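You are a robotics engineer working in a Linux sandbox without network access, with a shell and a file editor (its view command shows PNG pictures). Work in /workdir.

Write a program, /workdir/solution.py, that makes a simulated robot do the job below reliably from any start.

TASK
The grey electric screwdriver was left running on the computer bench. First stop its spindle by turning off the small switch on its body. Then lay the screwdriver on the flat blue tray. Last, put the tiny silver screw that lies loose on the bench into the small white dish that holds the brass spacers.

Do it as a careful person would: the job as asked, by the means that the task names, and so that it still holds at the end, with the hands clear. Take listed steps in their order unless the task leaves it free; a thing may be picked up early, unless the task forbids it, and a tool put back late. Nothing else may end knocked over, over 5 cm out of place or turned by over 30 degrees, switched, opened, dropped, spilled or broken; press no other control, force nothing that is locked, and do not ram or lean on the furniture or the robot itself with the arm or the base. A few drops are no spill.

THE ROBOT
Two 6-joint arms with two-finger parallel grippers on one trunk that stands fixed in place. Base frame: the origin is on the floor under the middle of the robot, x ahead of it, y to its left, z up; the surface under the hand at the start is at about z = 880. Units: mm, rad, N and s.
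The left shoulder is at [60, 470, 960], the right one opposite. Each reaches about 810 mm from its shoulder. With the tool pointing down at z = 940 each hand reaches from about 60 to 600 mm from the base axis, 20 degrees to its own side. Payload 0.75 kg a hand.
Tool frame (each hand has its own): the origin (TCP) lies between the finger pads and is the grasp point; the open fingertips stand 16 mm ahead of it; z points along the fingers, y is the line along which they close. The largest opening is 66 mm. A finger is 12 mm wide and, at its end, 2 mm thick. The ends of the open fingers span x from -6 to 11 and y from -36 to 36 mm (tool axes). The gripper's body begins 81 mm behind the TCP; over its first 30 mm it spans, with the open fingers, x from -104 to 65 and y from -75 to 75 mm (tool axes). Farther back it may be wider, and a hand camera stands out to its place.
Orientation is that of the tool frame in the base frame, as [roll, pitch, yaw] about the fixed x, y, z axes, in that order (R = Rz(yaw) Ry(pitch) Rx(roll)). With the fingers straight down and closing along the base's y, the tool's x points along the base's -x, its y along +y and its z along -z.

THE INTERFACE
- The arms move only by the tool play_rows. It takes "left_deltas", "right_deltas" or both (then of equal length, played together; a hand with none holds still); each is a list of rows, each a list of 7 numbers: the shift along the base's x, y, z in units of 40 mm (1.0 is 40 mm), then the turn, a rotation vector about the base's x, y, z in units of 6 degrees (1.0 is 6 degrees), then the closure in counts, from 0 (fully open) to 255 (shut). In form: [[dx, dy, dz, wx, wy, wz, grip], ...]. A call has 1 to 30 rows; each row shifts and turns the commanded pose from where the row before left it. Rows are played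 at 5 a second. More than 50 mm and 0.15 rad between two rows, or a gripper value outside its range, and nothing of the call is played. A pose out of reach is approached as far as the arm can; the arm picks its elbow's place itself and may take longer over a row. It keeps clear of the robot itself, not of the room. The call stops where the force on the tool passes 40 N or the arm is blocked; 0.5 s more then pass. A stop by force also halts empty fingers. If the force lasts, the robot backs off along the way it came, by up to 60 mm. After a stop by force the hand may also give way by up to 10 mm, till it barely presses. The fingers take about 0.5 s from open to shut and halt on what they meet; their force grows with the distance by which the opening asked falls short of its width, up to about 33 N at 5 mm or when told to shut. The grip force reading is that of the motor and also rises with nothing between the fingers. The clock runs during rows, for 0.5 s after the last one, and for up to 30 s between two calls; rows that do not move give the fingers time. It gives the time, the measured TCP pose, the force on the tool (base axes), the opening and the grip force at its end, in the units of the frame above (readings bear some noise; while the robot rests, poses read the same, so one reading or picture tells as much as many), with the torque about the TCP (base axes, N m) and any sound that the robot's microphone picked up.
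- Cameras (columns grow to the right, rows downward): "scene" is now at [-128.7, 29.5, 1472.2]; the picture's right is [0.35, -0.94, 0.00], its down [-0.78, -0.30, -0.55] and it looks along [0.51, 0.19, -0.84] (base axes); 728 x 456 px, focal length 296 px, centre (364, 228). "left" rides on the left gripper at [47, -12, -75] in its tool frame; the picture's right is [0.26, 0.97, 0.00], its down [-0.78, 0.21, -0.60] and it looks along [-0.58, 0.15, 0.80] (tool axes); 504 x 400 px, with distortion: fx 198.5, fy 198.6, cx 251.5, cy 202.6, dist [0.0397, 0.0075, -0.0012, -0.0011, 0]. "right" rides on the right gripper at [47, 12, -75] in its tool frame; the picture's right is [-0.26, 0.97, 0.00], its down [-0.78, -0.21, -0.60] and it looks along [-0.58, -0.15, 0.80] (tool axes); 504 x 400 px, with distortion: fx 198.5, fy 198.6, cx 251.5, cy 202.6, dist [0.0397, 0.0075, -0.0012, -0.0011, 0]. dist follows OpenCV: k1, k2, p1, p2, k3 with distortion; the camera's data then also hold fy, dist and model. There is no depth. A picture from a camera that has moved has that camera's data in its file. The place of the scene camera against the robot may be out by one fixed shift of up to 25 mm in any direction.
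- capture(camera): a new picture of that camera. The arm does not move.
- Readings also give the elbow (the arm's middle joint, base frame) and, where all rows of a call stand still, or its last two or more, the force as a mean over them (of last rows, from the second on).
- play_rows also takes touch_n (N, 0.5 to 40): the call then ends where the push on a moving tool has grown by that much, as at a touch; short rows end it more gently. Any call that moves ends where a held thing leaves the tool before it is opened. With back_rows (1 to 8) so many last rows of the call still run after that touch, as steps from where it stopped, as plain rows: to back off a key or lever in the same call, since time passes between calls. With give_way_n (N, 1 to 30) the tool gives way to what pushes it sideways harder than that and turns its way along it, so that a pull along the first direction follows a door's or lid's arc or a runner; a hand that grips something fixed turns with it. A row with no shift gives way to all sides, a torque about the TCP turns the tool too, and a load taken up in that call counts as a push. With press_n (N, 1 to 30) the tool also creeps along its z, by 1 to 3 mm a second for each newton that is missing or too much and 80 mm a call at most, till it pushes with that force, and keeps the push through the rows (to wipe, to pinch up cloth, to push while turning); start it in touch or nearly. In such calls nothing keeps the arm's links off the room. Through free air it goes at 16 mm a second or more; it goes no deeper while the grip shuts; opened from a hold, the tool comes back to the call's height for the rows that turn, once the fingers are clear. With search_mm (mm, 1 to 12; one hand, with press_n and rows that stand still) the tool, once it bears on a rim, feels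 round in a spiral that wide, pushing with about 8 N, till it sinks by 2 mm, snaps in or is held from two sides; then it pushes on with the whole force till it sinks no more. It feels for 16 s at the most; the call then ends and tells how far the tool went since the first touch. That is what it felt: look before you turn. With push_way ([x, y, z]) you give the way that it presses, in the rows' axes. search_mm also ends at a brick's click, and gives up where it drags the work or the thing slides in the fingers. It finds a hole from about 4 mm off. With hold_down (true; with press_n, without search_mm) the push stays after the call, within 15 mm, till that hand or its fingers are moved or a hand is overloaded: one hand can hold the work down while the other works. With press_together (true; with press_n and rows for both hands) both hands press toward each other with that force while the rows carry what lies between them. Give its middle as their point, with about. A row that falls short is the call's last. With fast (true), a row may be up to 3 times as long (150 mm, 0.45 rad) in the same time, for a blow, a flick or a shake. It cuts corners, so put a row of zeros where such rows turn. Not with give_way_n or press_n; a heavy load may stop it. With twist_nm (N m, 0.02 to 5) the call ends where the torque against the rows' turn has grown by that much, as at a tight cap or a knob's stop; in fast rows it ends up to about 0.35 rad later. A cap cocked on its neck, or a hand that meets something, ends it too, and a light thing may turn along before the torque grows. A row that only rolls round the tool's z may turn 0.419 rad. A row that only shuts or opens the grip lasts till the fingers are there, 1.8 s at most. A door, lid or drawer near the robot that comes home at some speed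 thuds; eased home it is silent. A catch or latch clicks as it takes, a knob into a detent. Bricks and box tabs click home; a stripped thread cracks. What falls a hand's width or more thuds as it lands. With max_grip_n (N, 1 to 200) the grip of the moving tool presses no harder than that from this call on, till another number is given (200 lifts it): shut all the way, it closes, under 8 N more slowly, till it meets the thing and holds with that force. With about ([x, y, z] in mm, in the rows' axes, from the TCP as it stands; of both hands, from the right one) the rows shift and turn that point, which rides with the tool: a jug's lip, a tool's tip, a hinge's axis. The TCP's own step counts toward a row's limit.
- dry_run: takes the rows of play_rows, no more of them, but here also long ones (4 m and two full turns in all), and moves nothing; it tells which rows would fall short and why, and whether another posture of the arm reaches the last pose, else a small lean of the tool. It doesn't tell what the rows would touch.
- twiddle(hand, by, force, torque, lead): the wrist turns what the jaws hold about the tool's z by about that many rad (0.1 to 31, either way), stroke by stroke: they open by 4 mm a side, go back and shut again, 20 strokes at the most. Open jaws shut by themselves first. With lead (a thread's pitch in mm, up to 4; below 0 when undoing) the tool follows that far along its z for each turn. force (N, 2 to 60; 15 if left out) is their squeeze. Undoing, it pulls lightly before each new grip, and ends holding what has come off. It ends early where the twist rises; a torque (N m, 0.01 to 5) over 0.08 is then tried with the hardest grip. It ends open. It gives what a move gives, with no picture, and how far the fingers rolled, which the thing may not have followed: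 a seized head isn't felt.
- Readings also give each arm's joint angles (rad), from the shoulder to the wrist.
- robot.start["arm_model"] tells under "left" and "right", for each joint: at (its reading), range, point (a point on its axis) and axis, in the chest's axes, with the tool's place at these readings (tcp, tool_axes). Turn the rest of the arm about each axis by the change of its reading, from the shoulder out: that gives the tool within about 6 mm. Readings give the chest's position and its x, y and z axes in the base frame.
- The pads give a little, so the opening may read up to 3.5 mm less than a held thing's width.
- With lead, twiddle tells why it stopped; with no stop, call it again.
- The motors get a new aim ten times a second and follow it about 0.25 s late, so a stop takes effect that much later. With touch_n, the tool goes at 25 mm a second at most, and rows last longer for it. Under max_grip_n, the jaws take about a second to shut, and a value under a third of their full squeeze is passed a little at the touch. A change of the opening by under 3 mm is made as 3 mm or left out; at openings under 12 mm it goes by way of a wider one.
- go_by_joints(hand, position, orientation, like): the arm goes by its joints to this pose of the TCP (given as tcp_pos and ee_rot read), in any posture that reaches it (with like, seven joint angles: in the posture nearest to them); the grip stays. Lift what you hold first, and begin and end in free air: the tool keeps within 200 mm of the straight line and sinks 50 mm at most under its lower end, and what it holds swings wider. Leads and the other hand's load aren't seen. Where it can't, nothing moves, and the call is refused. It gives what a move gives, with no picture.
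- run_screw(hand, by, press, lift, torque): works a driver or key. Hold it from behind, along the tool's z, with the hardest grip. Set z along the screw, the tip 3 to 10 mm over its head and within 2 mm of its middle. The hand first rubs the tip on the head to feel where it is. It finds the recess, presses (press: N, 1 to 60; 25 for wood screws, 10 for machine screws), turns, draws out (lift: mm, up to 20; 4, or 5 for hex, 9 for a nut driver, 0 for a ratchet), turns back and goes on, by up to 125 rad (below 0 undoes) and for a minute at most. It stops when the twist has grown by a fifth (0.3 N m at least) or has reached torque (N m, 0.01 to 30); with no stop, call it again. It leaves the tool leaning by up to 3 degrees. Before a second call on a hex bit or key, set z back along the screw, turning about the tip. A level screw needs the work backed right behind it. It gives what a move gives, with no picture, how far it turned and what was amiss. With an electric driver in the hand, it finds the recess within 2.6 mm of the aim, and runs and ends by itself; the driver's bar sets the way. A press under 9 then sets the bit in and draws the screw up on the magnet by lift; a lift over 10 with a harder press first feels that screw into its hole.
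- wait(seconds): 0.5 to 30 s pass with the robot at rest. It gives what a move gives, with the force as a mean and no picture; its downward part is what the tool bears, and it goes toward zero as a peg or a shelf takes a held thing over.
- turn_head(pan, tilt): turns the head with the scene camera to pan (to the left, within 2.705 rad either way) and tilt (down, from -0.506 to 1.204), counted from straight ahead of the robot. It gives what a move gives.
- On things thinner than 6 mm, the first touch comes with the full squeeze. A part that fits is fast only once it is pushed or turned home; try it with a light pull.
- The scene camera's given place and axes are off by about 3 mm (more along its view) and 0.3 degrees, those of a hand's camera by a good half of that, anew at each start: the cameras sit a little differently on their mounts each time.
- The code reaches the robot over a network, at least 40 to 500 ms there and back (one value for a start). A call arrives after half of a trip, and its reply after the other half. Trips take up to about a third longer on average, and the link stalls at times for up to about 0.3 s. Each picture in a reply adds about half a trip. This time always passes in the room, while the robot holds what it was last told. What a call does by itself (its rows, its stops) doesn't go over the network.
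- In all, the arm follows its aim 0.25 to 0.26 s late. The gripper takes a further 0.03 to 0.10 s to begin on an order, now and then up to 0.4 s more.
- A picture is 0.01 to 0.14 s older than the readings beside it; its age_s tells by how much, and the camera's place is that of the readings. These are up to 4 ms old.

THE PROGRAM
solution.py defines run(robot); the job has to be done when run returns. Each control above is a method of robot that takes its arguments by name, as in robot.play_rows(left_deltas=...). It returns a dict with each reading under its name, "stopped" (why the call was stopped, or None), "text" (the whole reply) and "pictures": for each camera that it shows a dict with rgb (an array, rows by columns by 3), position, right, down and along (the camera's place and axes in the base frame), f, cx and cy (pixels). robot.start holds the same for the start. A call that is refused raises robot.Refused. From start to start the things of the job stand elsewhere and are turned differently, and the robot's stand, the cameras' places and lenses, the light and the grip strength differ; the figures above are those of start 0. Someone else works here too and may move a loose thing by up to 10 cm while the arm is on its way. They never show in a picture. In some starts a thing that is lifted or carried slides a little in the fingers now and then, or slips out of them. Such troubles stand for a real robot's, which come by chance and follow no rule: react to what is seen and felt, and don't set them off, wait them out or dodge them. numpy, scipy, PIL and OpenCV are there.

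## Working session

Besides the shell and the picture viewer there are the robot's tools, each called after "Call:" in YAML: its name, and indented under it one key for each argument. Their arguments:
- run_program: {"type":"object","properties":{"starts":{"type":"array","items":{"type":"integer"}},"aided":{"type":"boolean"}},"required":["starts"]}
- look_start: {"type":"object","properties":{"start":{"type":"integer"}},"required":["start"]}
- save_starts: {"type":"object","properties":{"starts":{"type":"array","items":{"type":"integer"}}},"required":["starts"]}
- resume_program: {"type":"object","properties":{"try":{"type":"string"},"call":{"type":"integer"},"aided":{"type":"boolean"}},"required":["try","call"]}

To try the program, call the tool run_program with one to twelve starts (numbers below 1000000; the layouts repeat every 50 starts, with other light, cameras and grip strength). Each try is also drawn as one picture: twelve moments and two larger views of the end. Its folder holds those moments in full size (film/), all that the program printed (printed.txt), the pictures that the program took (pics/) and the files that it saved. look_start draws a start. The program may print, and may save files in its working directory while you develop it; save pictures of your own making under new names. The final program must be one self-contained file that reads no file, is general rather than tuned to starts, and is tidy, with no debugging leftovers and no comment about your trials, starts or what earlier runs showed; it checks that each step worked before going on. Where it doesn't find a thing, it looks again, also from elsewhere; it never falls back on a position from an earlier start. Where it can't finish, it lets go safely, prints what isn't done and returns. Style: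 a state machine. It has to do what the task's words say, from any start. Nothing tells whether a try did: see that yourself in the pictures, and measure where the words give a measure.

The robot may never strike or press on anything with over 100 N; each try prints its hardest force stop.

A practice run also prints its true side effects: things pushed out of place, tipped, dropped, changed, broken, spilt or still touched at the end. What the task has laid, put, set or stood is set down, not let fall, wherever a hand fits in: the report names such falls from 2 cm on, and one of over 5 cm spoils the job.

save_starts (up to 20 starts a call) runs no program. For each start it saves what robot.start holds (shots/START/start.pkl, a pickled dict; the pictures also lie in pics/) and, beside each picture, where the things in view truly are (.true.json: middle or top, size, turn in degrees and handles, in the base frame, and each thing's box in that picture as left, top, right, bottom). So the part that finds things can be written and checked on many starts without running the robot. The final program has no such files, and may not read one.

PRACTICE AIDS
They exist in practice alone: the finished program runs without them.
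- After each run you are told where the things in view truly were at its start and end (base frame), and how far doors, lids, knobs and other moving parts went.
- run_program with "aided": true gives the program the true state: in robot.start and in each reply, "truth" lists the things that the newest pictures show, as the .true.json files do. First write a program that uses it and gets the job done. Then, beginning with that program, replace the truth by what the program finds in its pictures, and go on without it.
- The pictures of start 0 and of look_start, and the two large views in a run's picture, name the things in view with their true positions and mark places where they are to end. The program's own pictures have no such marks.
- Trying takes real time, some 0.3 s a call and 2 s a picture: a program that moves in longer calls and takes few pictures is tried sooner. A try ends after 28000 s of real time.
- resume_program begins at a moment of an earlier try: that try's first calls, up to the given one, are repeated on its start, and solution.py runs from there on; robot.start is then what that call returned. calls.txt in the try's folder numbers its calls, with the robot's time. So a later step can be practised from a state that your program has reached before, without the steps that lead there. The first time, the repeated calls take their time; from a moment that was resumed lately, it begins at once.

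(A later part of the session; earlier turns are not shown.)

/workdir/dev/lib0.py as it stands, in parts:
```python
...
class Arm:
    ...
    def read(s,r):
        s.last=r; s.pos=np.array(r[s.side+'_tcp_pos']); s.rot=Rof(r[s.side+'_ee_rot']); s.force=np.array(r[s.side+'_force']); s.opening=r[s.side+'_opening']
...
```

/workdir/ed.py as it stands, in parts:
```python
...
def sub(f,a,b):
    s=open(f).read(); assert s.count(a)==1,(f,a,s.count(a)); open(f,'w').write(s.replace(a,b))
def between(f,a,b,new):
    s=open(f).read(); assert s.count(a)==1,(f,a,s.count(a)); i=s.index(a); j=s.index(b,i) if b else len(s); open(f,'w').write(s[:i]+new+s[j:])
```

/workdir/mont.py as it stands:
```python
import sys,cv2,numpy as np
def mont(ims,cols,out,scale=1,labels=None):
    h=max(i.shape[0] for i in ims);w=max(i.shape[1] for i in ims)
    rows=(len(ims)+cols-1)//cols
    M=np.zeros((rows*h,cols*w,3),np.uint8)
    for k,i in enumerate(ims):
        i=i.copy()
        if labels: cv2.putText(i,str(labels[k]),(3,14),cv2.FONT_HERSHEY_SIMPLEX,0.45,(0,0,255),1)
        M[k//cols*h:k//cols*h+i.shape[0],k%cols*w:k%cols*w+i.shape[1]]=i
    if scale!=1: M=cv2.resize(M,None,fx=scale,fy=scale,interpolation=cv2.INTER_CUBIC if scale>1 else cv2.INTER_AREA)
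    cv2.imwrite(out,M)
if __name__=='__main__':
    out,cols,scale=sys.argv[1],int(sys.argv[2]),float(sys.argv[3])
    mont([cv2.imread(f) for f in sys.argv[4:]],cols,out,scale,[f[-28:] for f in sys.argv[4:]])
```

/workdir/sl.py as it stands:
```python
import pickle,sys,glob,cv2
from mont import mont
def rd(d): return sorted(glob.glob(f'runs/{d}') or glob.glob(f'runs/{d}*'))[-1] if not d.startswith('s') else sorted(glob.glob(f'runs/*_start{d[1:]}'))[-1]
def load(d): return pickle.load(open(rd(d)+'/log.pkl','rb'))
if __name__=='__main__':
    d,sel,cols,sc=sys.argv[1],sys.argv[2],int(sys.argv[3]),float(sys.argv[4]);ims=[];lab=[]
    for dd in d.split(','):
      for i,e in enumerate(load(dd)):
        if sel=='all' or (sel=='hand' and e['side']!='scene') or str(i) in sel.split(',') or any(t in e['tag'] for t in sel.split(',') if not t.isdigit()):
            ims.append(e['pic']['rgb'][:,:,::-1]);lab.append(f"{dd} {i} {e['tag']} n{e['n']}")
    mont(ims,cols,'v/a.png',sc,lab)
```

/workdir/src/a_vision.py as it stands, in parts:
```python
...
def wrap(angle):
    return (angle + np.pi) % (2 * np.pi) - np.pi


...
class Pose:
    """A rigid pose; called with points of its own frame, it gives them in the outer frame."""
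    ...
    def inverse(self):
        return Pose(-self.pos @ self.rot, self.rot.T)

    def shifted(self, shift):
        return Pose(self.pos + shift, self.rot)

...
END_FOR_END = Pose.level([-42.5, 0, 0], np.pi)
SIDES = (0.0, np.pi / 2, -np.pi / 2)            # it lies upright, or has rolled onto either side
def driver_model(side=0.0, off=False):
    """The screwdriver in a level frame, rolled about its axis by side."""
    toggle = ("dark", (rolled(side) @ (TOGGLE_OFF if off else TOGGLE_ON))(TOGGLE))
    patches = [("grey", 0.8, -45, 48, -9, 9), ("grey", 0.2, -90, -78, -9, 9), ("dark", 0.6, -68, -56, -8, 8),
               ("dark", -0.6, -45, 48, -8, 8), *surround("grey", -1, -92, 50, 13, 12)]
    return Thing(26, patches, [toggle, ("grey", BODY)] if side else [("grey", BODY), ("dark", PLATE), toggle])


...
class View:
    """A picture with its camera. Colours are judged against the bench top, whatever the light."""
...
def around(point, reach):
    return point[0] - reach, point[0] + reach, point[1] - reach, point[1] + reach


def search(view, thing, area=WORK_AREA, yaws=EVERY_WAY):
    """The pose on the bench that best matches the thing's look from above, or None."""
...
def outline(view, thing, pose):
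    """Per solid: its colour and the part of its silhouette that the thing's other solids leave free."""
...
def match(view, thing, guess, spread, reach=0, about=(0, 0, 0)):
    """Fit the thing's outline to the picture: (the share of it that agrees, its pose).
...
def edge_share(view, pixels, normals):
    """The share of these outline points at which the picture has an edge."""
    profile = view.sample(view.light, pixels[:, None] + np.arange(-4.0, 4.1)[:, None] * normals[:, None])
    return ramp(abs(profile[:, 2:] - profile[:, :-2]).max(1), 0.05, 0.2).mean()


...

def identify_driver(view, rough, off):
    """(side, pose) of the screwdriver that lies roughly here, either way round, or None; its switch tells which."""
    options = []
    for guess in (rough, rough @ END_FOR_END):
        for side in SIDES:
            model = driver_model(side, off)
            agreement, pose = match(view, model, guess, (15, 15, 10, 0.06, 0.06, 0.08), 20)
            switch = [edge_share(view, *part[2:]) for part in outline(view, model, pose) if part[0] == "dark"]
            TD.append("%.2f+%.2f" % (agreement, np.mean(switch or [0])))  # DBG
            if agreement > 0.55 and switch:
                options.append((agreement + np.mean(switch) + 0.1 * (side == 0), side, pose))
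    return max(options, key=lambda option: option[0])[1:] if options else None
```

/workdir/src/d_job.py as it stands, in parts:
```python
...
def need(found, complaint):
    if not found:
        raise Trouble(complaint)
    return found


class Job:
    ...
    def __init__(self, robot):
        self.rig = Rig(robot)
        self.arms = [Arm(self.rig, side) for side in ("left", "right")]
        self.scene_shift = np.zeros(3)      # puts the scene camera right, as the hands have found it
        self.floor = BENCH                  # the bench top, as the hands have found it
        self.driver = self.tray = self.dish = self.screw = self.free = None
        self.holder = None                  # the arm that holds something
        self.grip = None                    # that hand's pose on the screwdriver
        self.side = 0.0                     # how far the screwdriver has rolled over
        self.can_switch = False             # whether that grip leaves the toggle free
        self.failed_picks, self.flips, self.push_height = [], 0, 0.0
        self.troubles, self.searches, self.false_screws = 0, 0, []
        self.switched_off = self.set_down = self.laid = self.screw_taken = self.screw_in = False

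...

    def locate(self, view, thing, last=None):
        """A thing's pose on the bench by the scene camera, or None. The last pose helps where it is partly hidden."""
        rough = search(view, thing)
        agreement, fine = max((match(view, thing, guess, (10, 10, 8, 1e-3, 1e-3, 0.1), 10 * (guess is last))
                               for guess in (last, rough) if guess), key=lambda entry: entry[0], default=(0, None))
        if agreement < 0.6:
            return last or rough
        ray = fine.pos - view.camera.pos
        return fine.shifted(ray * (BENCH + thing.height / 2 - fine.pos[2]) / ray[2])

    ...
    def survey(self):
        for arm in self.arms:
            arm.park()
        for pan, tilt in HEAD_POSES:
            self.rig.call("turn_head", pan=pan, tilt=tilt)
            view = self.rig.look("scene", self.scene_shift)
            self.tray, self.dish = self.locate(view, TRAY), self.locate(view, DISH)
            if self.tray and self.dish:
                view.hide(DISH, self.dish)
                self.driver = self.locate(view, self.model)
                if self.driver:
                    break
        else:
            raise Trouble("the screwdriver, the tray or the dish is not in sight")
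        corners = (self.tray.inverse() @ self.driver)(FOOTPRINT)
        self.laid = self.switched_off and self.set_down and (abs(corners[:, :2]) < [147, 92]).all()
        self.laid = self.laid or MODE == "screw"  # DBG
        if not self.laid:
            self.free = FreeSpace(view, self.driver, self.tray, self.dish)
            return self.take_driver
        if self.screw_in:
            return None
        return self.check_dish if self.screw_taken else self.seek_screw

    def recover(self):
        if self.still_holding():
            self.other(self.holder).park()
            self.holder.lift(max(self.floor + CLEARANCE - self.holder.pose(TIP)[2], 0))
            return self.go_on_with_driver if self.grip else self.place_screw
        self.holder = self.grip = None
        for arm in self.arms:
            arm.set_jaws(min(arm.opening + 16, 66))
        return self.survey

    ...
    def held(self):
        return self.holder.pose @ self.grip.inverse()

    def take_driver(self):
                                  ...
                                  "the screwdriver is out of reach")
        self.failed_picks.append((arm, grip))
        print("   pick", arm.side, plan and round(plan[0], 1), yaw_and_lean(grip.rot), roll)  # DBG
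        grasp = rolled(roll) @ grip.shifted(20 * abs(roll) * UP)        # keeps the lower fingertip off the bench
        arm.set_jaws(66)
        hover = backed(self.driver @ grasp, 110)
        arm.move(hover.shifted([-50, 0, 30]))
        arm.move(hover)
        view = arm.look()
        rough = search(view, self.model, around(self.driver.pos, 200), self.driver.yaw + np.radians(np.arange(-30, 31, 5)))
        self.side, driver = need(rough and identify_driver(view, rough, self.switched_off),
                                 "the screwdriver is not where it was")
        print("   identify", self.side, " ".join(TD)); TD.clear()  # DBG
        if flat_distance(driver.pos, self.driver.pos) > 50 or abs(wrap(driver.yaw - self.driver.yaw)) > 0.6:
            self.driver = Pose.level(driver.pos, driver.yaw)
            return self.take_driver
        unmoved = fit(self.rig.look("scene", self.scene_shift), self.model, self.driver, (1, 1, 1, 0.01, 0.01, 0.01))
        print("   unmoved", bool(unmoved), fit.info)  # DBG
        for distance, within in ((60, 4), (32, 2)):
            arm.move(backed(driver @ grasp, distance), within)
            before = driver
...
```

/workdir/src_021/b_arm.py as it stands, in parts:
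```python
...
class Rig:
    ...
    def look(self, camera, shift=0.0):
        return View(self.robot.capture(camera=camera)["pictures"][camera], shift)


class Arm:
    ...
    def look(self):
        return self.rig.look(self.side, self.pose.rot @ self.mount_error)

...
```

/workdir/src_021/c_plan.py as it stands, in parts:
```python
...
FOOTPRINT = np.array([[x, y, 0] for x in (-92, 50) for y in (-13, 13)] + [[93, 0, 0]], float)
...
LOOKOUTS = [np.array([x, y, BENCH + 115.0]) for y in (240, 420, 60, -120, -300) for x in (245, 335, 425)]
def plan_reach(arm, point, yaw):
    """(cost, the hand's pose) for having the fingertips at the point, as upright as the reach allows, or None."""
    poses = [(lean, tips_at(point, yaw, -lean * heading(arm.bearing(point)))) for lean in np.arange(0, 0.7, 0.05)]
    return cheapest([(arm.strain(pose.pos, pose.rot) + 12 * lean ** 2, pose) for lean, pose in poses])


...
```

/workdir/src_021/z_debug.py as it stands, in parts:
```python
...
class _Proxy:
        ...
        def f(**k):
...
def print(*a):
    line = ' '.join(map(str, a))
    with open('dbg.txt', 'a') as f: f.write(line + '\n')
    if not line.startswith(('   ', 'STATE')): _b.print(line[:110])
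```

```bash
cd /workdir && echo "--- 29"; cut -c1-150 runs/022_start29/dbg.txt | grep -B12 -A30 "^Trouble"; echo "--- 35"; cut -c1-150 runs/022_start35/dbg.txt | sed -n '1,/STATE seek_screw/p' | grep -v -e " air" -e " held"
```

```text
--- 29
STATE take_driver 3.9
   pick left 0.0 (-0.0, array([ 0.3, -0. ])) 0.0
   identify 0.0 0.98+0.92 0.82+0.00 0.88+0.49 0.74+0.40 0.83+0.10 0.82+0.00
   unmoved True 0.91
   fit [-0.6  1.2  0.5] 2 0.97
   fit [-0.7  0.1  1.3] 2 0.93
   grip 25.4 [-20.8  -0.5   6.2] [ 5.5 16.4  0. ] 877
STATE go_on_with_driver 28.7
   held [ -0.   -0.2 -21. ] [ 2.  -0.2 -0.7] 0.89 lean 0.35
STATE show_switch 28.7
   show 3.0 [276. 244. 933.] 75
   stopped stopped in row 6 (left hand): the held thing left the tool; the commanded pose is now the  call 27
Trouble: the left arm stopped: stopped in row 6 (left hand): the held thing left the tool; the commanded pose is now the measured one
STATE recover 32.7
STATE survey 34.9
STATE take_driver 41.1
   pick left 0.0 (-0.0, array([ 0.3, -0. ])) 0.0
   identify 0.0 1.00+1.00 0.89+0.08 0.90+0.30 0.83+0.33 0.89+0.04 0.89+0.00
   unmoved True 0.8
   fit [-2.4  0.8  1.1] 2 0.98
   fit [-0.7  1.   0.6] 1 0.95
   grip 25.4 [-19.7  -0.5   5.8] [ 3.8 14.6  0. ] 877
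STATE go_on_with_driver 65.8
   held [-0.5 -0.9  1.5] [-0.  -0.6 -0.3] 0.75 lean 0.31
STATE show_switch 65.8
   show 2.7 [276. 244. 933.] 75
   held [ 1.7 -0.4 -4.1] [0.  3.1 0.4] 0.82 lean 0.45
STATE flip_switch 85.5
   air 0.61 (array([13.9, 17.3, -1.7]), array([ 0.5,  0.2, -2.5]))
   air 0.78 (array([2.2, 1.2, 1.9]), array([-0.8, -4.1, -2.6]))
   air 0.82 (array([-0.7,  3.3,  0.4]), array([-0.3, -0.6,  0.3]))
   heard click call 78
   sweep 0,1/-3 -0,2/2 4,2/3 6,-2/3 6,-5/4 7,-5/5 7,-5/3 8,-5/5 9,-4/6 19,-1/4 25.4
   held [-0.2  0.2  0.2] [0.  0.3 0.2] 0.7 lean -0.39
STATE go_on_with_driver 112.2
   held [-0.1  0.3 -0.2] [ 0.1 -0.3 -0.1] 0.82 lean -0.38
STATE lay_driver 112.2
STATE pass_driver 112.2
   pass 2.8 [288.  24. 893.] 90
   down 13.1/4 10.8/5 10.6/6 8.6/6 8.6/12 [-0.2 -0.2  8.6] 5.5
STATE survey 131.0
STATE take_driver 138.6
   pick right 0.8 (-0.0, array([-0.2, -0. ])) 0.0
--- 35
STATE survey 0.0
STATE take_driver 3.5
   pick left 0.0 (-0.0, array([ 0.3, -0. ])) 0.0
   identify 0.0 0.95+1.00 0.89+0.12 0.87+0.00 0.78+0.15 0.87+0.00 0.88+0.13
   unmoved True 0.86
   fit None None 0.37
Trouble: the screwdriver has moved
STATE recover 12.8
STATE survey 14.5
STATE take_driver 20.5
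   pick left 0.7 (-0.0, array([ 0.1, -0. ])) 0.0
   identify 0.0 0.92+1.00 0.87+0.04 0.85+0.00 0.76+0.16 0.85+0.00 0.85+0.25
   unmoved True 0.88
   fit [2.6 2.8 2.7] 4 0.94
   fit [1.1 1.6 0. ] 5 0.92
   grip 25.4 [-20.8  -1.5  10.1] [14.   8.5  0. ] 881
STATE go_on_with_driver 48.2
STATE show_switch 48.2
   show 0.5 [420. 180. 933.] 65
STATE recover 49.3
STATE survey 51.0
STATE take_driver 56.9
   pick left 0.0 (-0.0, array([ 0.3, -0. ])) 0.0
   identify 0.0 0.61+0.08 0.63+0.00 0.63+0.00 0.52+0.00 0.57+0.00 0.56+0.08
STATE take_driver 64.5
   pick left 1.7 (-0.0, array([ 0.1, -0. ])) 0.0
Trouble: the screwdriver is not where it was
STATE recover 68.8
STATE survey 70.6
STATE take_driver 75.0
   pick left 1.0 (-0.0, array([ 0.3, -0. ])) 0.0
   identify 0.0 0.00+0.21 0.00+0.00 0.00+0.00 0.00+0.00 0.00+0.00 0.00+0.00 0.59+0.04 0.63+0.00 0.62+0.00 0.52+0.00 0.56+0.00 0.54+0.07
STATE take_driver 81.8
   pick left 2.4 (-0.0, array([-0., -0.])) 0.0
Trouble: the screwdriver is not where it was
STATE recover 86.2
STATE survey 88.0
STATE take_driver 92.2
   pick left 1.7 (-0.0, array([ 0.1, -0. ])) 0.0
   identify -1.5707963267948966 0.00+0.07 0.00+0.00 0.00+0.00 0.00+0.00 0.00+0.00 0.00+0.00 0.73+0.36 0.80+0.07 0.80+0.97 0.69+0.17 0.79+0.00 0.79+0.3
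   unmoved True 0.76
   fit [ 1.6  5.1 -0.4] 3 0.91
   fit [2.  1.6 1.3] 4 0.94
   grip 25.6 [-20.7  -0.9   8.1] [12.9 10.6  0. ] 881
STATE go_on_with_driver 115.0
STATE show_switch 115.0
   show 1.4 [260.  260.  972.3] 80
STATE flip_switch 131.0
   heard click call 144
   sweep -1,-0/5 3,-1/6 7,-1/8 7,-1/8 7,-0/8 8,-0/10 17,3/9 25.6
STATE go_on_with_driver 160.0
STATE lay_driver 160.0
   lay 2.8 [358.5 -36.  897. ] 13 17
   tray [ 3.  -0.7  4. ] 0.77
   down 4.0/13 4.0/15 4.0/15 4.0/17 4.2/17 [ 0.7 -0.4  4.2] 9.6
STATE survey 186.4
STATE seek_screw 192.6
```

```bash
cd /workdir && echo "--- 36"; cut -c1-150 runs/022_start36/dbg.txt | grep -v -e " air" -e " held" -e " see "; echo "--- 37"; grep STATE runs/022_start37/dbg.txt | tr '\n' ' ' | sed 's/STATE //g'
```

```text
--- 36
STATE survey 0.0
STATE take_driver 4.2
   pick left 0.0 (-0.0, array([ 0.3, -0. ])) 0.0
   identify 0.0 0.98+1.00 0.89+0.11 0.87+0.00 0.80+0.09 0.87+0.00 0.90+0.26
   unmoved True 0.88
   fit [ 1.1 -3.3  2.5] 4 0.92
   fit [ 1.2 -1.2  0.5] 5 0.78
   grip 25.4 [-20.6   0.4   6.4] [20.5 16.1  0. ] 875
STATE go_on_with_driver 28.2
STATE show_switch 28.2
   show 0.2 [420. 180. 933.] 65
STATE flip_switch 38.6
   heard click call 50
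   sweep -1,-1/3 3,0/4 7,0/4 9,1/5 9,1/6 9,1/5 9,1/5 10,1/6 10,0/6 10,-0/8 10,-1/11 10,-1/14 20,2/13 25.4
STATE go_on_with_driver 69.5
STATE lay_driver 69.5
STATE pass_driver 69.5
   pass 1.9 [288.  60. 893.] 30
STATE recover 75.4
STATE survey 77.8
STATE take_driver 83.5
   pick left 5.8 (-0.0, array([-0.4, -0. ])) 0.0
   identify -1.5707963267948966 0.79+0.34 0.89+0.05 0.88+0.81 0.80+0.14 0.90+0.64 0.89+0.15
   unmoved True 0.63
   fit [ 0.2 -3.7 -1.2] 1 0.94
   fit [ 0.6 -1.3 -1.2] 2 0.91
   grip 25.6 [-19.6  -0.3   7. ] [26.7 22.1  0. ] 885
STATE go_on_with_driver 109.0
STATE lay_driver 109.0
   lay 4.8 [430.4 -55.5 897. ] -12 17
   tray [ -1.3  -3.6 -11.4] 0.66
   down 7.0/4 4.6/7 4.4/8 4.1/11 4.1/13 [ 0.8 -1.   4.1] 3.6
STATE survey 137.7
STATE take_driver 143.9
   pick right 0.8 (-0.0, array([-0., -0.])) -0.15
Trouble: the screwdriver is not where it was
STATE recover 153.8
STATE survey 156.6
STATE take_driver 164.5
   pick right 1.2 (-0.0, array([ 0.2, -0. ])) -0.15
   identify -1.5707963267948966 0.00+0.24 0.00+0.00 0.00+0.00 0.00+0.15 0.00+0.40 0.00+0.95 0.78+0.55 0.88+0.03 0.86+0.00 0.82+0.23 0.86+0.00 0.90+0.9
STATE take_driver 174.8
   pick right 1.0 (-0.0, array([-0.2, -0. ])) 0.0
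   identify -1.5707963267948966 0.79+0.34 0.89+0.00 0.89+0.84 0.81+0.48 0.89+0.02 0.89+0.00
   unmoved False 0.0
   fit [-0.7  0.8  3.2] 5 0.87
   fit [-3.6  1.1  1.3] 4 0.85
   grip 25.5 [-20.   -0.7   6. ] [26.7 22.1  0. ] 885
STATE go_on_with_driver 207.4
STATE lay_driver 207.4
   lay 0.0 [443.8 -91.4 897. ] -12 0
   tray [ -8.5 -17.9  -1.5] 0.8
   down 7.3/4 4.6/5 2.3/4 2.0/5 2.0/10 [0.4 0.6 2. ] 2.9
STATE survey 236.4
STATE seek_screw 242.0
   lookout [245. 240.] 0.73 [362.  225.3]
STATE take_screw 247.0
   gap 0.0 [4. 0. 0.] 24
   there 0.9831932773109243
   down 0.7/7 -1.1/7 -4.0/6 -5.4/7 -5.5/13 [-0.7  0.5 -5.5] 7.1
   pinch 2.5 879.8
STATE place_screw 277.1
   dish [-3.2  2.   3.1] 0.98
   drop -7.8 [-6.  6. -3.]
   down 3.5/7 1.7/6 -0.5/7 -1.0/11 -1.2/16 [ 1.5 -1.2 -1.3] 6.4
STATE check_dish 305.8
   dish [-3.9  3.8  3.3] 0.87
   steel 127.25
STATE survey 313.9
Done: the screwdriver is off and on the tray, the screw is in the dish.
calls 263 pics 46 clock 319.7
--- 37
survey 0.0 take_driver 4.4 go_on_with_driver 47.7 show_switch 47.7 flip_switch 59.8 go_on_with_driver 87.7 lay_driver 87.7 pass_driver 87.7 survey 126.7 take_driver 136.6 go_on_with_driver 178.3 lay_driver 178.3 survey 232.0 seek_screw 241.2 take_screw 246.6 recover 256.7 survey 260.0 seek_screw 265.8 take_screw 271.3 place_screw 307.3 check_dish 360.7 survey 367.4 
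```

```bash
cd /workdir && python3 - <<'E'
from sl import load
for r,a,b in (('022_start35',8,22),('022_start36',12,34)):
  for i,e in enumerate(load(r)):
    if a<=i<=b: print(r,i,e['tag'],e['side'],[f['info'] for f in e['fits']])
E
python3 sl.py 022_start35 10,11,12,13,14,15,16,17,18 3 0.8
```

```text
022_start35 8 take_driver/run left [0.92]
022_start35 9 look_at_held/go_on_with_driver left [0.61]
022_start35 10 survey/run scene [0.99, 0.93, 0.69]
022_start35 11 take_driver/run left [0.61, 0.63, 0.63, 0.52, 0.57, 0.56]
022_start35 12 take_driver/run left [0.0, 0.0, 0.0, 0.0, 0.0, 0.0]
022_start35 13 survey/run scene [0.98, 0.93, 0.69]
022_start35 14 take_driver/run left [0.59, 0.63, 0.62, 0.52, 0.56, 0.54]
022_start35 15 take_driver/run left [0.0, 0.0, 0.0, 0.0, 0.0, 0.0]
022_start35 16 survey/run scene [0.98, 0.93, 0.71]
022_start35 17 take_driver/run left [0.73, 0.8, 0.8, 0.69, 0.79, 0.79]
022_start35 18 take_driver/run scene [0.76]
022_start35 19 take_driver/run left [0.91]
022_start35 20 take_driver/run left [0.94]
022_start35 21 look_at_held/go_on_with_driver left [0.69]
022_start35 22 look_at_held/show_switch left [0.35, 0.3]
022_start36 12 glance/lay_driver scene [0.98, 0.98]
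022_start36 13 survey/run scene [0.98, 1.0, 0.62]
022_start36 14 take_driver/run left [0.79, 0.89, 0.88, 0.8, 0.9, 0.89]
022_start36 15 take_driver/run scene [0.63]
022_start36 16 take_driver/run left [0.94]
022_start36 17 take_driver/run left [0.91]
022_start36 18 look_at_held/go_on_with_driver left [0.86]
022_start36 19 glance/lay_driver scene [0.98, 0.98]
022_start36 20 look_at_held/lay_driver left [0.78, 0.66]
022_start36 21 survey/run scene [0.98, 1.0, 0.7]
022_start36 22 take_driver/run right [0.0, 0.0, 0.0, 0.0, 0.0, 0.0]
022_start36 23 survey/run scene [0.98, 1.0, 0.7]
022_start36 24 take_driver/run right [0.78, 0.88, 0.86, 0.82, 0.86, 0.9]
022_start36 25 take_driver/run right [0.79, 0.89, 0.89, 0.81, 0.89, 0.89]
022_start36 26 take_driver/run scene [0.0]
022_start36 27 take_driver/run right [0.87]
022_start36 28 take_driver/run right [0.85]
022_start36 29 look_at_held/go_on_with_driver right [0.8]
022_start36 30 glance/lay_driver scene [0.93, 0.93]
022_start36 31 look_at_held/lay_driver right [0.79, 0.8]
022_start36 32 survey/run scene [0.98, 1.0, 0.74]
022_start36 33 seek_screw/run left []
022_start36 34 take_screw/run left []
```

View /workdir/v/a.png

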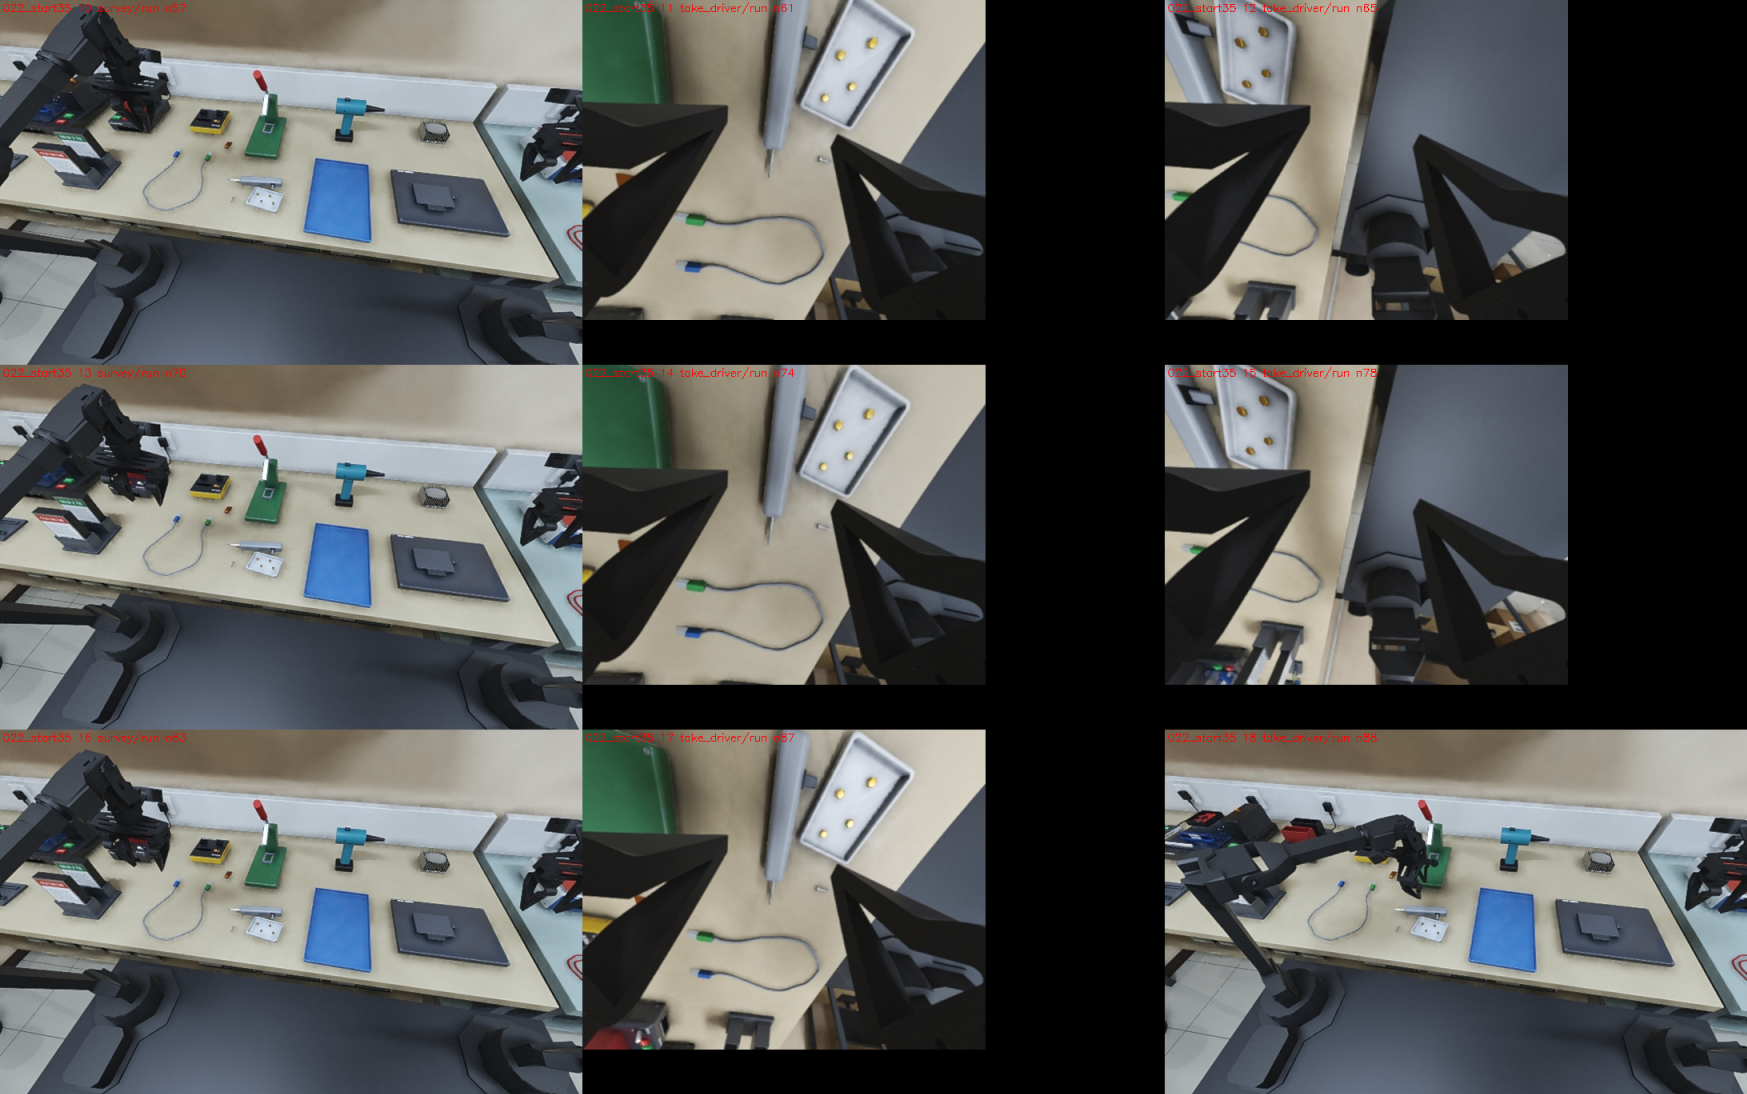

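```bash
cd /workdir && python3 sl.py 022_start36 13,14,19,20,21,22,24,25,26,31,32 4 0.65
```

```text
(no output)
```

View /workdir/v/a.png

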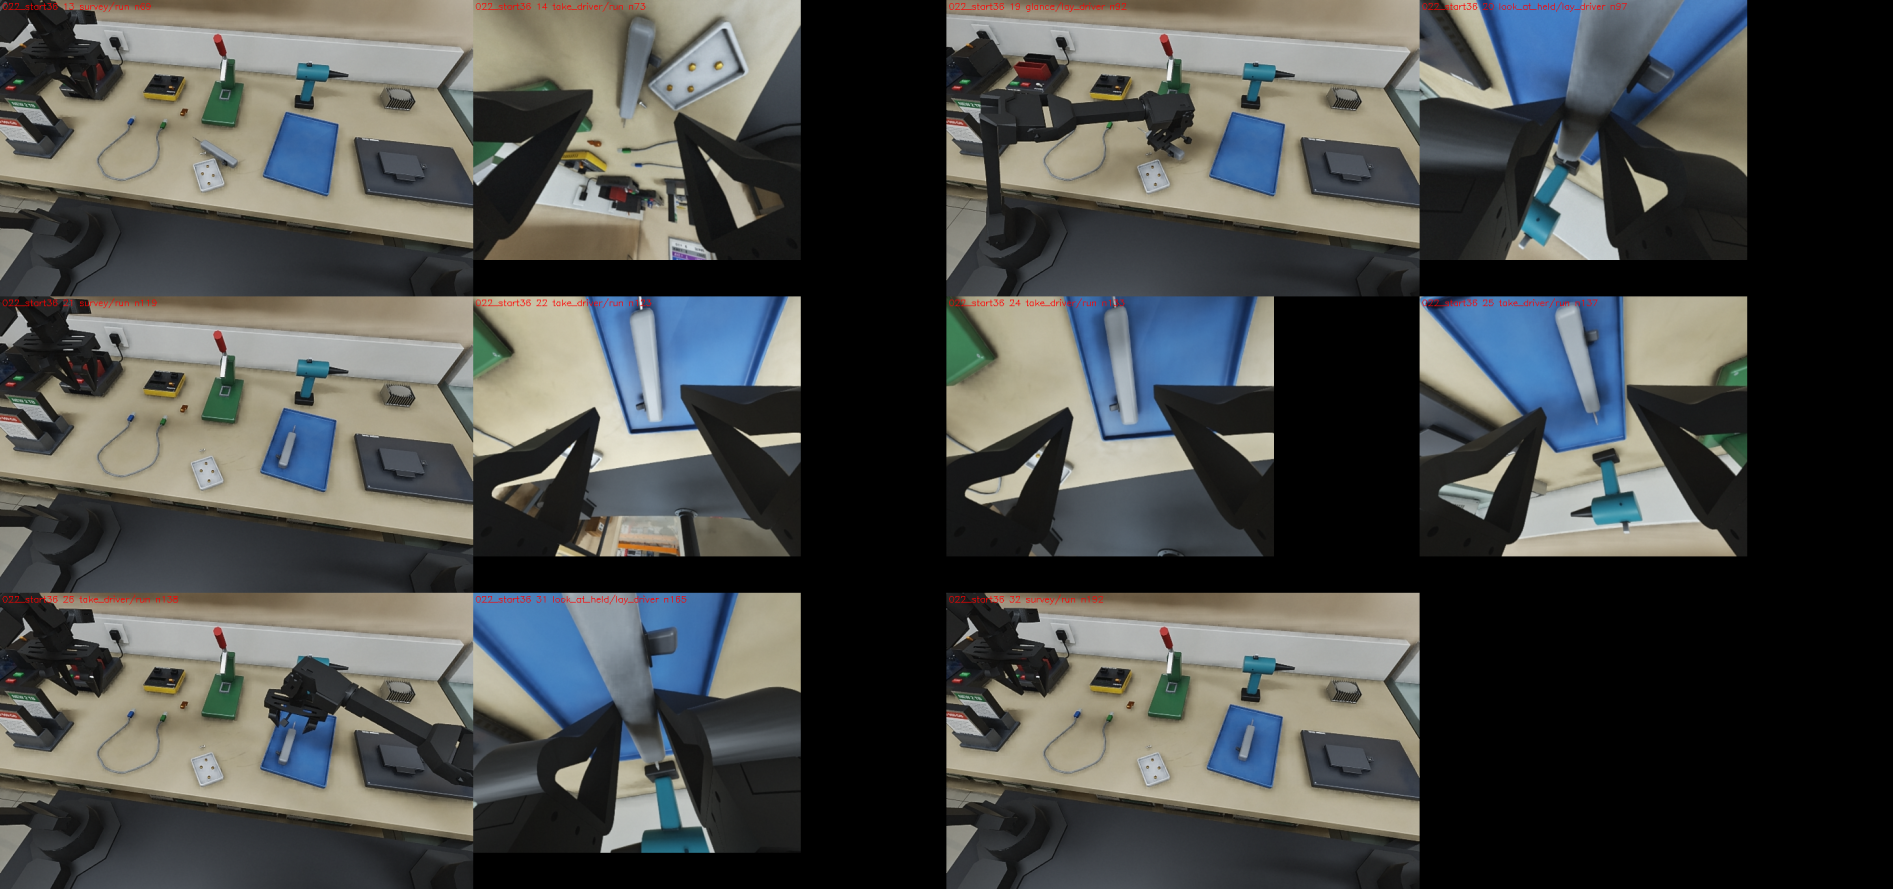

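```bash
cd /workdir && tail -22 runs/022_start29/dbg.txt | cut -c1-140; cat t_id.py; python3 sl.py 022_start29 35,36,37,38,39,40,41 4 0.9
```

```text
   down 1.7/10 1.7/9 1.7/4 1.9/9 2.0/11 [0.4 1.5 2. ] 4.9
STATE survey 209.9
STATE seek_screw 216.8
   lookout [425. 240.] 0.74 [418.9 325. ]
STATE take_screw 228.6
   see 0.75 [9.9 5.7] 4
   see 0.74 [-0.3 -0.3] 0
   gap 0.0 [4. 0. 0.] 24
   see 0.7 [-0.4  0.6] -1
   there 0.8823529411764706
   down 7.6/6 5.4/6 3.7/6 2.3/10 2.2/15 [ 0.3 -0.2  2.3] 4.9
   pinch 6.6 880.4
STATE place_screw 254.7
   dish [  0.5 -13.5   1.5] 0.91
   drop -6.2 [-10.  12.  -3.]
   down 3.7/6 1.4/6 0.5/5 -0.9/10 -1.0/15 [ 0.2 -0.9 -0.8] 6.3
STATE check_dish 291.7
   dish [  1.4 -15.9   1.2] 0.97
   steel 131.75
STATE survey 296.2
Done: the screwdriver is off and on the tray, the screw is in the dish.
calls 254 pics 43 clock 301.5
# identify_driver on all logged hover pictures; locate on scene pictures
import sys,glob,pickle,time
exec(open('src/a_vision.py').read()); TD=[]
np.set_printoptions(precision=0,suppress=True,linewidth=200,legacy='1.25')
from sl import load
L=load('017_start1')
for i in (13,20,22):
    v=View(L[i]['pic']);d=search(v,DISH);d=fit(v,DISH,d,(10,10,8,1e-3,1e-3,.1));a=search(v,driver_model());v.hide(DISH,d);b=search(v,driver_model())
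    print(d.pos,a.pos,np.degrees(a.yaw),b.pos,np.degrees(b.yaw))
for d in sorted(glob.glob('runs/01[578]_*')):
    L=load(d[5:]);n=0
    for i,e in enumerate(L):
        if e['tag'].startswith('take_driver') and L[i-1]['tag'].startswith('survey') and n<3:
            n+=1;v=View(e['pic']);r=search(v,driver_model(),around(e['read'][e['side']+'_tcp_pos'],150))
            t=time.time();res=r and identify_driver(v,r,any('flip' in x['tag'] for x in L[:i]))
            print(d[5:],i,res and ('%.1f'%res[0],res[1].pos,round(np.degrees(res[1].yaw))),' '.join(TD),'%.1fs'%(time.time()-t));TD.clear()
```

View /workdir/v/a.png

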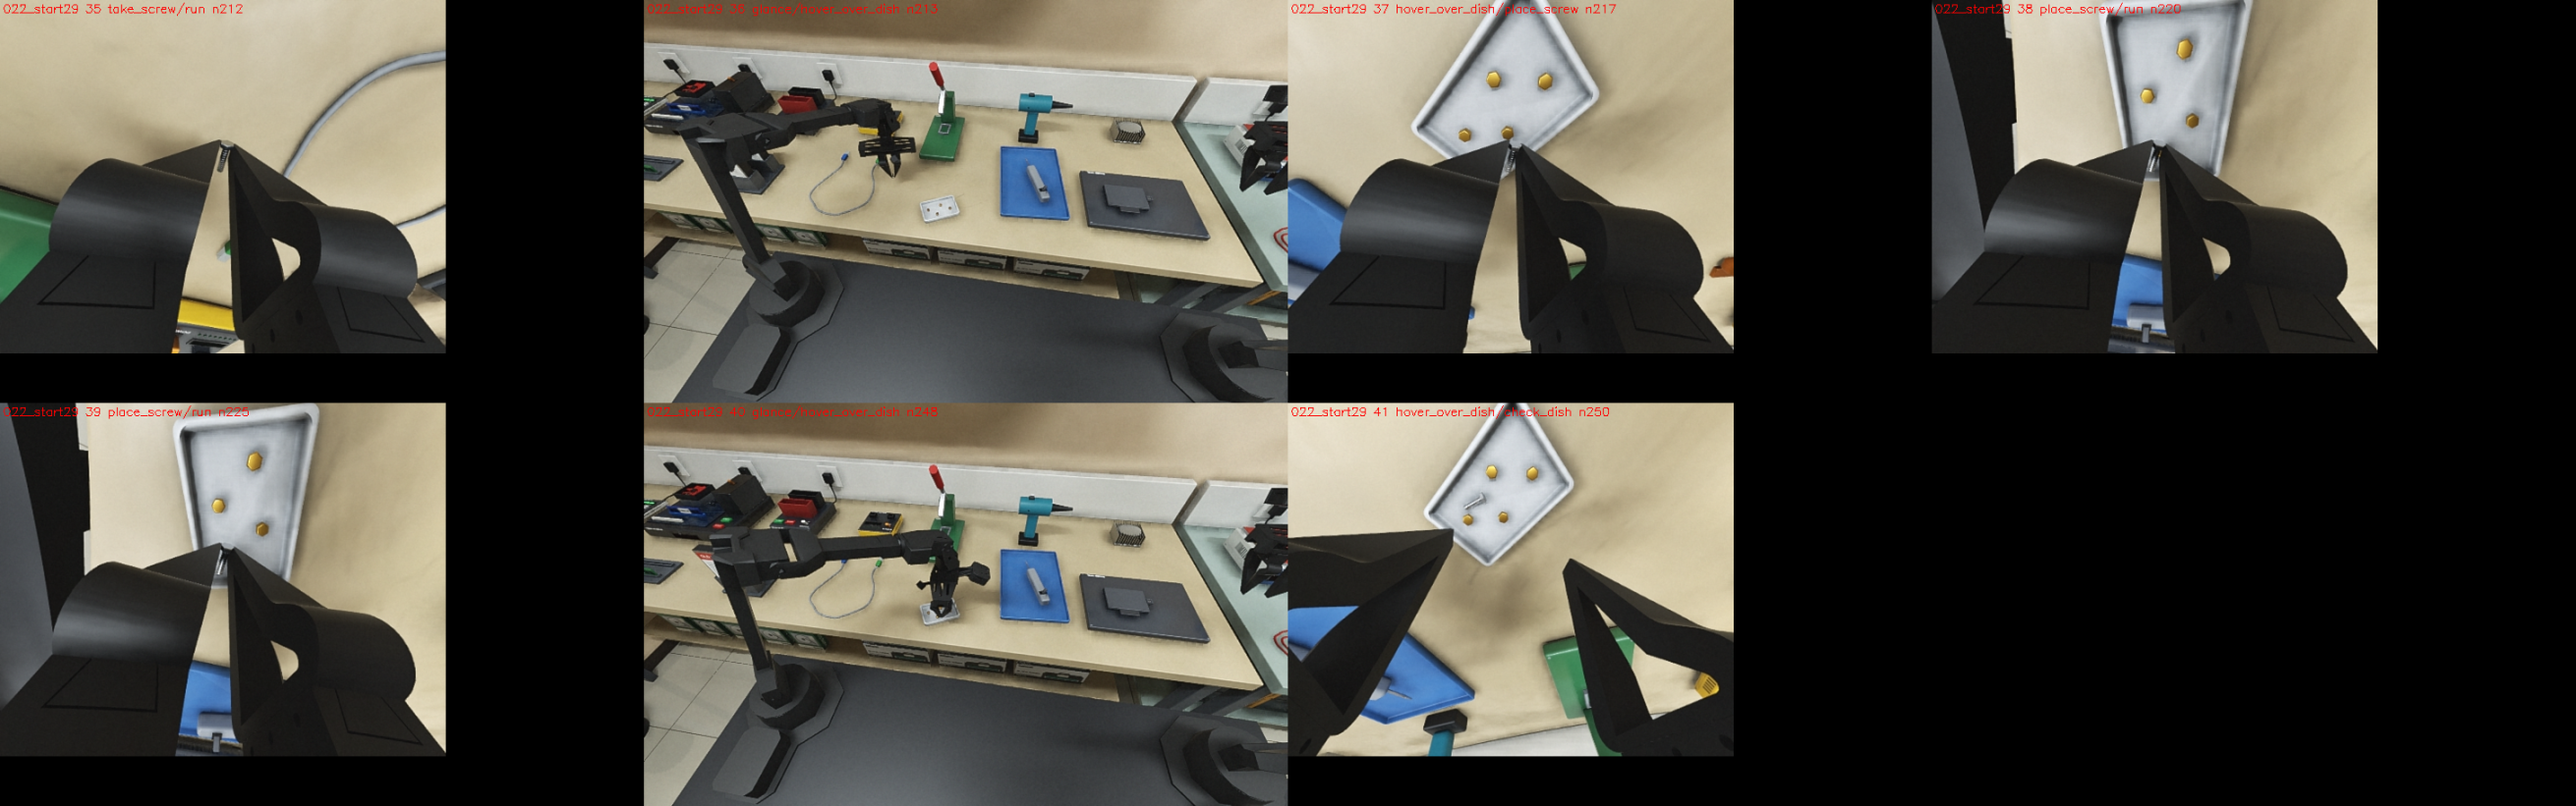

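```bash
cd /workdir && python3 - <<'E'
from ed import *
between(A,'def identify_driver(','''    return max(options, key=lambda option: option[0])[1:] if options else None''','''def identify_driver(view, expected, off):
    """(side, pose) of the screwdriver that lies near here, either way round, or None; its switch tells which."""
    yaws = expected.yaw + np.radians(np.arange(-30, 31, 5))
    roughs = filter(None, (expected, search(view, driver_model(), around(expected.pos, 200), yaws)))
    options = []
    for guess in (pose for rough in roughs for pose in (rough, rough @ END_FOR_END)):
        for side in SIDES:
            model = driver_model(side, off)
            agreement, pose = match(view, model, guess, (15, 15, 10, 0.06, 0.06, 0.08), 24)
            switch = [edge_share(view, *part[2:]) for part in outline(view, model, pose) if part[0] == "dark"]
            TD.append("%.2f+%.2f" % (agreement, np.mean(switch or [0])))  # DBG
            if switch and agreement > 0.75 - 0.2 * np.mean(switch):
                options.append((agreement + np.mean(switch) + 0.1 * (side == 0), side, pose))
''')
E
tail -22 src/a_vision.py; cat ed.py
```

```text
def toggle_lean(view, driver):
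    """Above zero where the toggle's outline shows on its on side, below zero where on its off side."""
    on, off = (edge_share(view, *silhouette(view, toggle(TOGGLE), driver)[1:]) for toggle in (TOGGLE_ON, TOGGLE_OFF))
    return on - off


def identify_driver(view, expected, off):
    """(side, pose) of the screwdriver that lies near here, either way round, or None; its switch tells which."""
    yaws = expected.yaw + np.radians(np.arange(-30, 31, 5))
    roughs = filter(None, (expected, search(view, driver_model(), around(expected.pos, 200), yaws)))
    options = []
    for guess in (pose for rough in roughs for pose in (rough, rough @ END_FOR_END)):
        for side in SIDES:
            model = driver_model(side, off)
            agreement, pose = match(view, model, guess, (15, 15, 10, 0.06, 0.06, 0.08), 24)
            switch = [edge_share(view, *part[2:]) for part in outline(view, model, pose) if part[0] == "dark"]
            TD.append("%.2f+%.2f" % (agreement, np.mean(switch or [0])))  # DBG
            if switch and agreement > 0.75 - 0.2 * np.mean(switch):
                options.append((agreement + np.mean(switch) + 0.1 * (side == 0), side, pose))
    return max(options, key=lambda option: option[0])[1:] if options else None
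A,B,C,D='src/a_vision.py','src/b_arm.py','src/c_plan.py','src/d_job.py'
def sub(f,a,b):
    s=open(f).read(); assert s.count(a)==1,(f,a,s.count(a)); open(f,'w').write(s.replace(a,b))
def between(f,a,b,new):
    s=open(f).read(); assert s.count(a)==1,(f,a,s.count(a)); i=s.index(a); j=s.index(b,i) if b else len(s); open(f,'w').write(s[:i]+new+s[j:])
```

```bash
cd /workdir && python3 - <<'E'
from ed import *
sub(D,'''        view = arm.look()
        rough = search(view, self.model, around(self.driver.pos, 200), self.driver.yaw + np.radians(np.arange(-30, 31, 5)))
        self.side, driver = need(rough and identify_driver(view, rough, self.switched_off),
                                 "the screwdriver is not where it was")
''','''        self.side, driver = need(identify_driver(arm.look(), self.driver, self.switched_off),
                                 "the screwdriver is not where it was")
        self.pointing = driver.rot[:, 0]
''')
sub(D,'''        self.can_switch = False ''','''        self.pointing = np.zeros(3)         # which way its bit pointed when a hand last saw it
        self.can_switch = False ''')
sub(D,'''        corners = (self.tray.inverse() @ self.driver)(FOOTPRINT)
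''','''        if self.driver.rot[:, 0] @ self.pointing < -0.5:
            self.driver = self.driver @ END_FOR_END
        corners = (self.tray.inverse() @ self.driver)(FOOTPRINT)
''')
sub(D,'''        self.holder = self.grip = None
        for arm in self.arms:
''','''        self.note_empty_hands()
        for arm in self.arms:
''')
sub(D,'''        self.holder = self.grip = None
        self.set_down = self.switched_off
''','''        self.note_empty_hands()
        self.set_down = self.switched_off
''')
sub(D,'''    def locate(self, view, thing, last=None):''','''    def note_empty_hands(self):
        if self.grip:
            self.pointing = self.held.rot[:, 0]
        self.holder = self.grip = None

    def locate(self, view, thing, last=None):''')
E
sh build.sh
cat > t_id.py <<'E'
# identify_driver on all logged hover pictures, against the pose that the run went on with
import sys,glob,pickle,time
exec(open('src/a_vision.py').read()); TD=[]
np.set_printoptions(precision=0,suppress=True,linewidth=200,legacy='1.25')
from sl import load
from multiprocessing import Pool
cv2.setNumThreads(1)
def job(d):
    L=load(d[5:]);out=[]
    for i,e in enumerate(L):
        if e['tag'].startswith('take_driver') and L[i-1]['tag'].startswith('survey') and e['side']!='scene':
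            f=L[i-1]['fits'][-1];p=Pose(*f['last']);ray=p.pos-f['cam'];p=p.shifted(ray*(893-p.pos[2])/ray[2])
            shift=e['fits'][0]['cam']-np.array(e['pic']['position']) if e['fits'] else 0
            v=View(e['pic'],shift);off=False
            for x in L[:i]:
                off|='lay_driver' in x['tag']
            t=time.time();res=identify_driver(v,p,off)
            nxt=L[i+2]['fits'][0] if L[i+1]['side']=='scene' and 'take_driver' in L[i+1]['tag'] else None
            g=nxt and Pose(*nxt['guess'])
            err=g and res and (round(float(np.linalg.norm(g.pos-res[1].pos)),1),round(np.degrees(wrap(g.yaw-res[1].yaw))))
            out.append((err,f"{d[5:]} {i} {res and ('%.1f'%res[0],res[1].pos,round(np.degrees(res[1].yaw)))} err {err} {' '.join(TD)} {time.time()-t:.1f}s"));TD.clear()
    return out
if __name__=='__main__':
    with Pool(2) as p:R=sum(p.map(job,sorted(glob.glob('runs/019*')+glob.glob('runs/02*'))),[])
    for err,s in R:
        if not err or err[0]>5 or abs(err[1])>3: print(s)
    print(len(R))
E
python3 t_id.py
```

```text
022_start35 11 ('-1.6', array([378., 212., 895.]), 97) err None 0.69+0.21 0.76+0.22 0.84+0.98 0.65+0.21 0.76+0.00 0.78+0.08 0.61+0.08 0.63+0.00 0.63+0.00 0.52+0.00 0.57+0.00 0.56+0.08 0.3s
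022_start35 14 ('-1.6', array([377., 212., 895.]), 97) err None 0.71+0.20 0.73+0.18 0.83+0.97 0.65+0.13 0.73+0.00 0.75+0.09 0.59+0.04 0.63+0.00 0.62+0.00 0.52+0.00 0.56+0.00 0.55+0.07 0.3s
022_start36 22 ('-1.6', array([422., -70., 902.]), -15) err None 0.69+0.56 0.79+0.00 0.78+0.00 0.72+0.25 0.75+0.00 0.82+1.00 0.00+0.24 0.00+0.00 0.00+0.00 0.00+0.15 0.00+0.40 0.00+0.95 0.2s
022_start36 24 ('-1.6', array([417., -69., 893.]), -15) err None 0.78+0.55 0.88+0.03 0.86+0.00 0.73+0.53 0.77+0.00 0.81+0.90 0.78+0.55 0.88+0.03 0.86+0.00 0.82+0.23 0.86+0.00 0.90+0.90 0.3s
71
```

```bash
cd /workdir && cat runs/0{1[5-9],2}*/dbg.txt | grep heard | sed 's/call [0-9]*//' | sort | uniq -c; for d in runs/0{1[5-9],2}*; do echo -n "$(grep -c 'heard.*click' $d/dbg.txt)"; done; echo; python3 - <<'E'
import numpy as np, pickle
exec(open('src/a_vision.py').read()); exec(open('src/b_arm.py').read()); exec(open('src/c_plan.py').read())
class A(Arm):
    def __init__(s,side):
        o=1 if side=='left' else -1; s.shoulder=np.array([60,470*o,960.]); s.square_yaw=-.26*o
arms=[A('left'),A('right')]
for st in (0,1):
    print([round(float(min((p[0] for a in arms for p in [plan_reach(a,s+st*np.array([30,-60,0]),a.square_yaw)] if p),default=99)),1) for s in LOOKOUTS])
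E
```

```text
     44    heard click 
011111011111111110111011111111111111111111111111
[0.0, 0.0, 0.0, 0.0, 0.0, 0.0, 0.0, 0.2, 1.5, 0.0, 0.0, 0.4, 0.0, 0.0, 0.0]
[0.0, 0.0, 0.2, 0.0, 0.0, 0.0, 0.6, 1.9, 4.5, 0.0, 0.0, 0.2, 0.0, 0.0, 0.0]
```

```bash
cd /workdir && for d in runs/0{1[5-9],2}*; do if ! grep -q 'heard.*click' $d/dbg.txt; then echo $d; grep -e sweep -e Trouble -e "^Done" -e "^Not" $d/dbg.txt | cut -c1-160 | head -8; fi; done
```

```text
runs/015_start12
Trouble: the screwdriver has moved
Trouble: the screwdriver has moved
Trouble: the left arm stopped: stopped in row 1 (left hand): the force on the tool passed its limit at 49 N (the readings are from after the stop); the commande
Trouble: the left arm stopped: stopped in row 1 (left hand): the force on the tool passed its limit at 46 N (the readings are from after the stop); the commande
Trouble: the left arm stopped: stopped in row 1 (left hand): the force on the tool passed its limit at 45 N (the readings are from after the stop); the commande
Trouble: the left arm stopped: stopped in row 1 (left hand): the force on the tool passed its limit at 43 N (the readings are from after the stop); the commande
Trouble: the screwdriver has moved
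Trouble: the screwdriver has moved
runs/016_start12
Trouble: the screwdriver has moved
Trouble: the screwdriver has moved
Trouble: the screwdriver has moved
Trouble: the left arm stopped: stopped in row 1 (left hand): the force on the tool passed its limit at 44 N (the readings are from after the stop); the commande
Trouble: the screwdriver has moved
Not done: switching the screwdriver off, laying it on the tray, putting the screw into the dish
runs/019_start0
Trouble: tipped on purpose
Done: the screwdriver is off and on the tray, the screw is in the dish.
runs/019_start2
Trouble: tipped on purpose
Trouble: the switch is not in sight
Done: the screwdriver is off and on the tray, the screw is in the dish.
```

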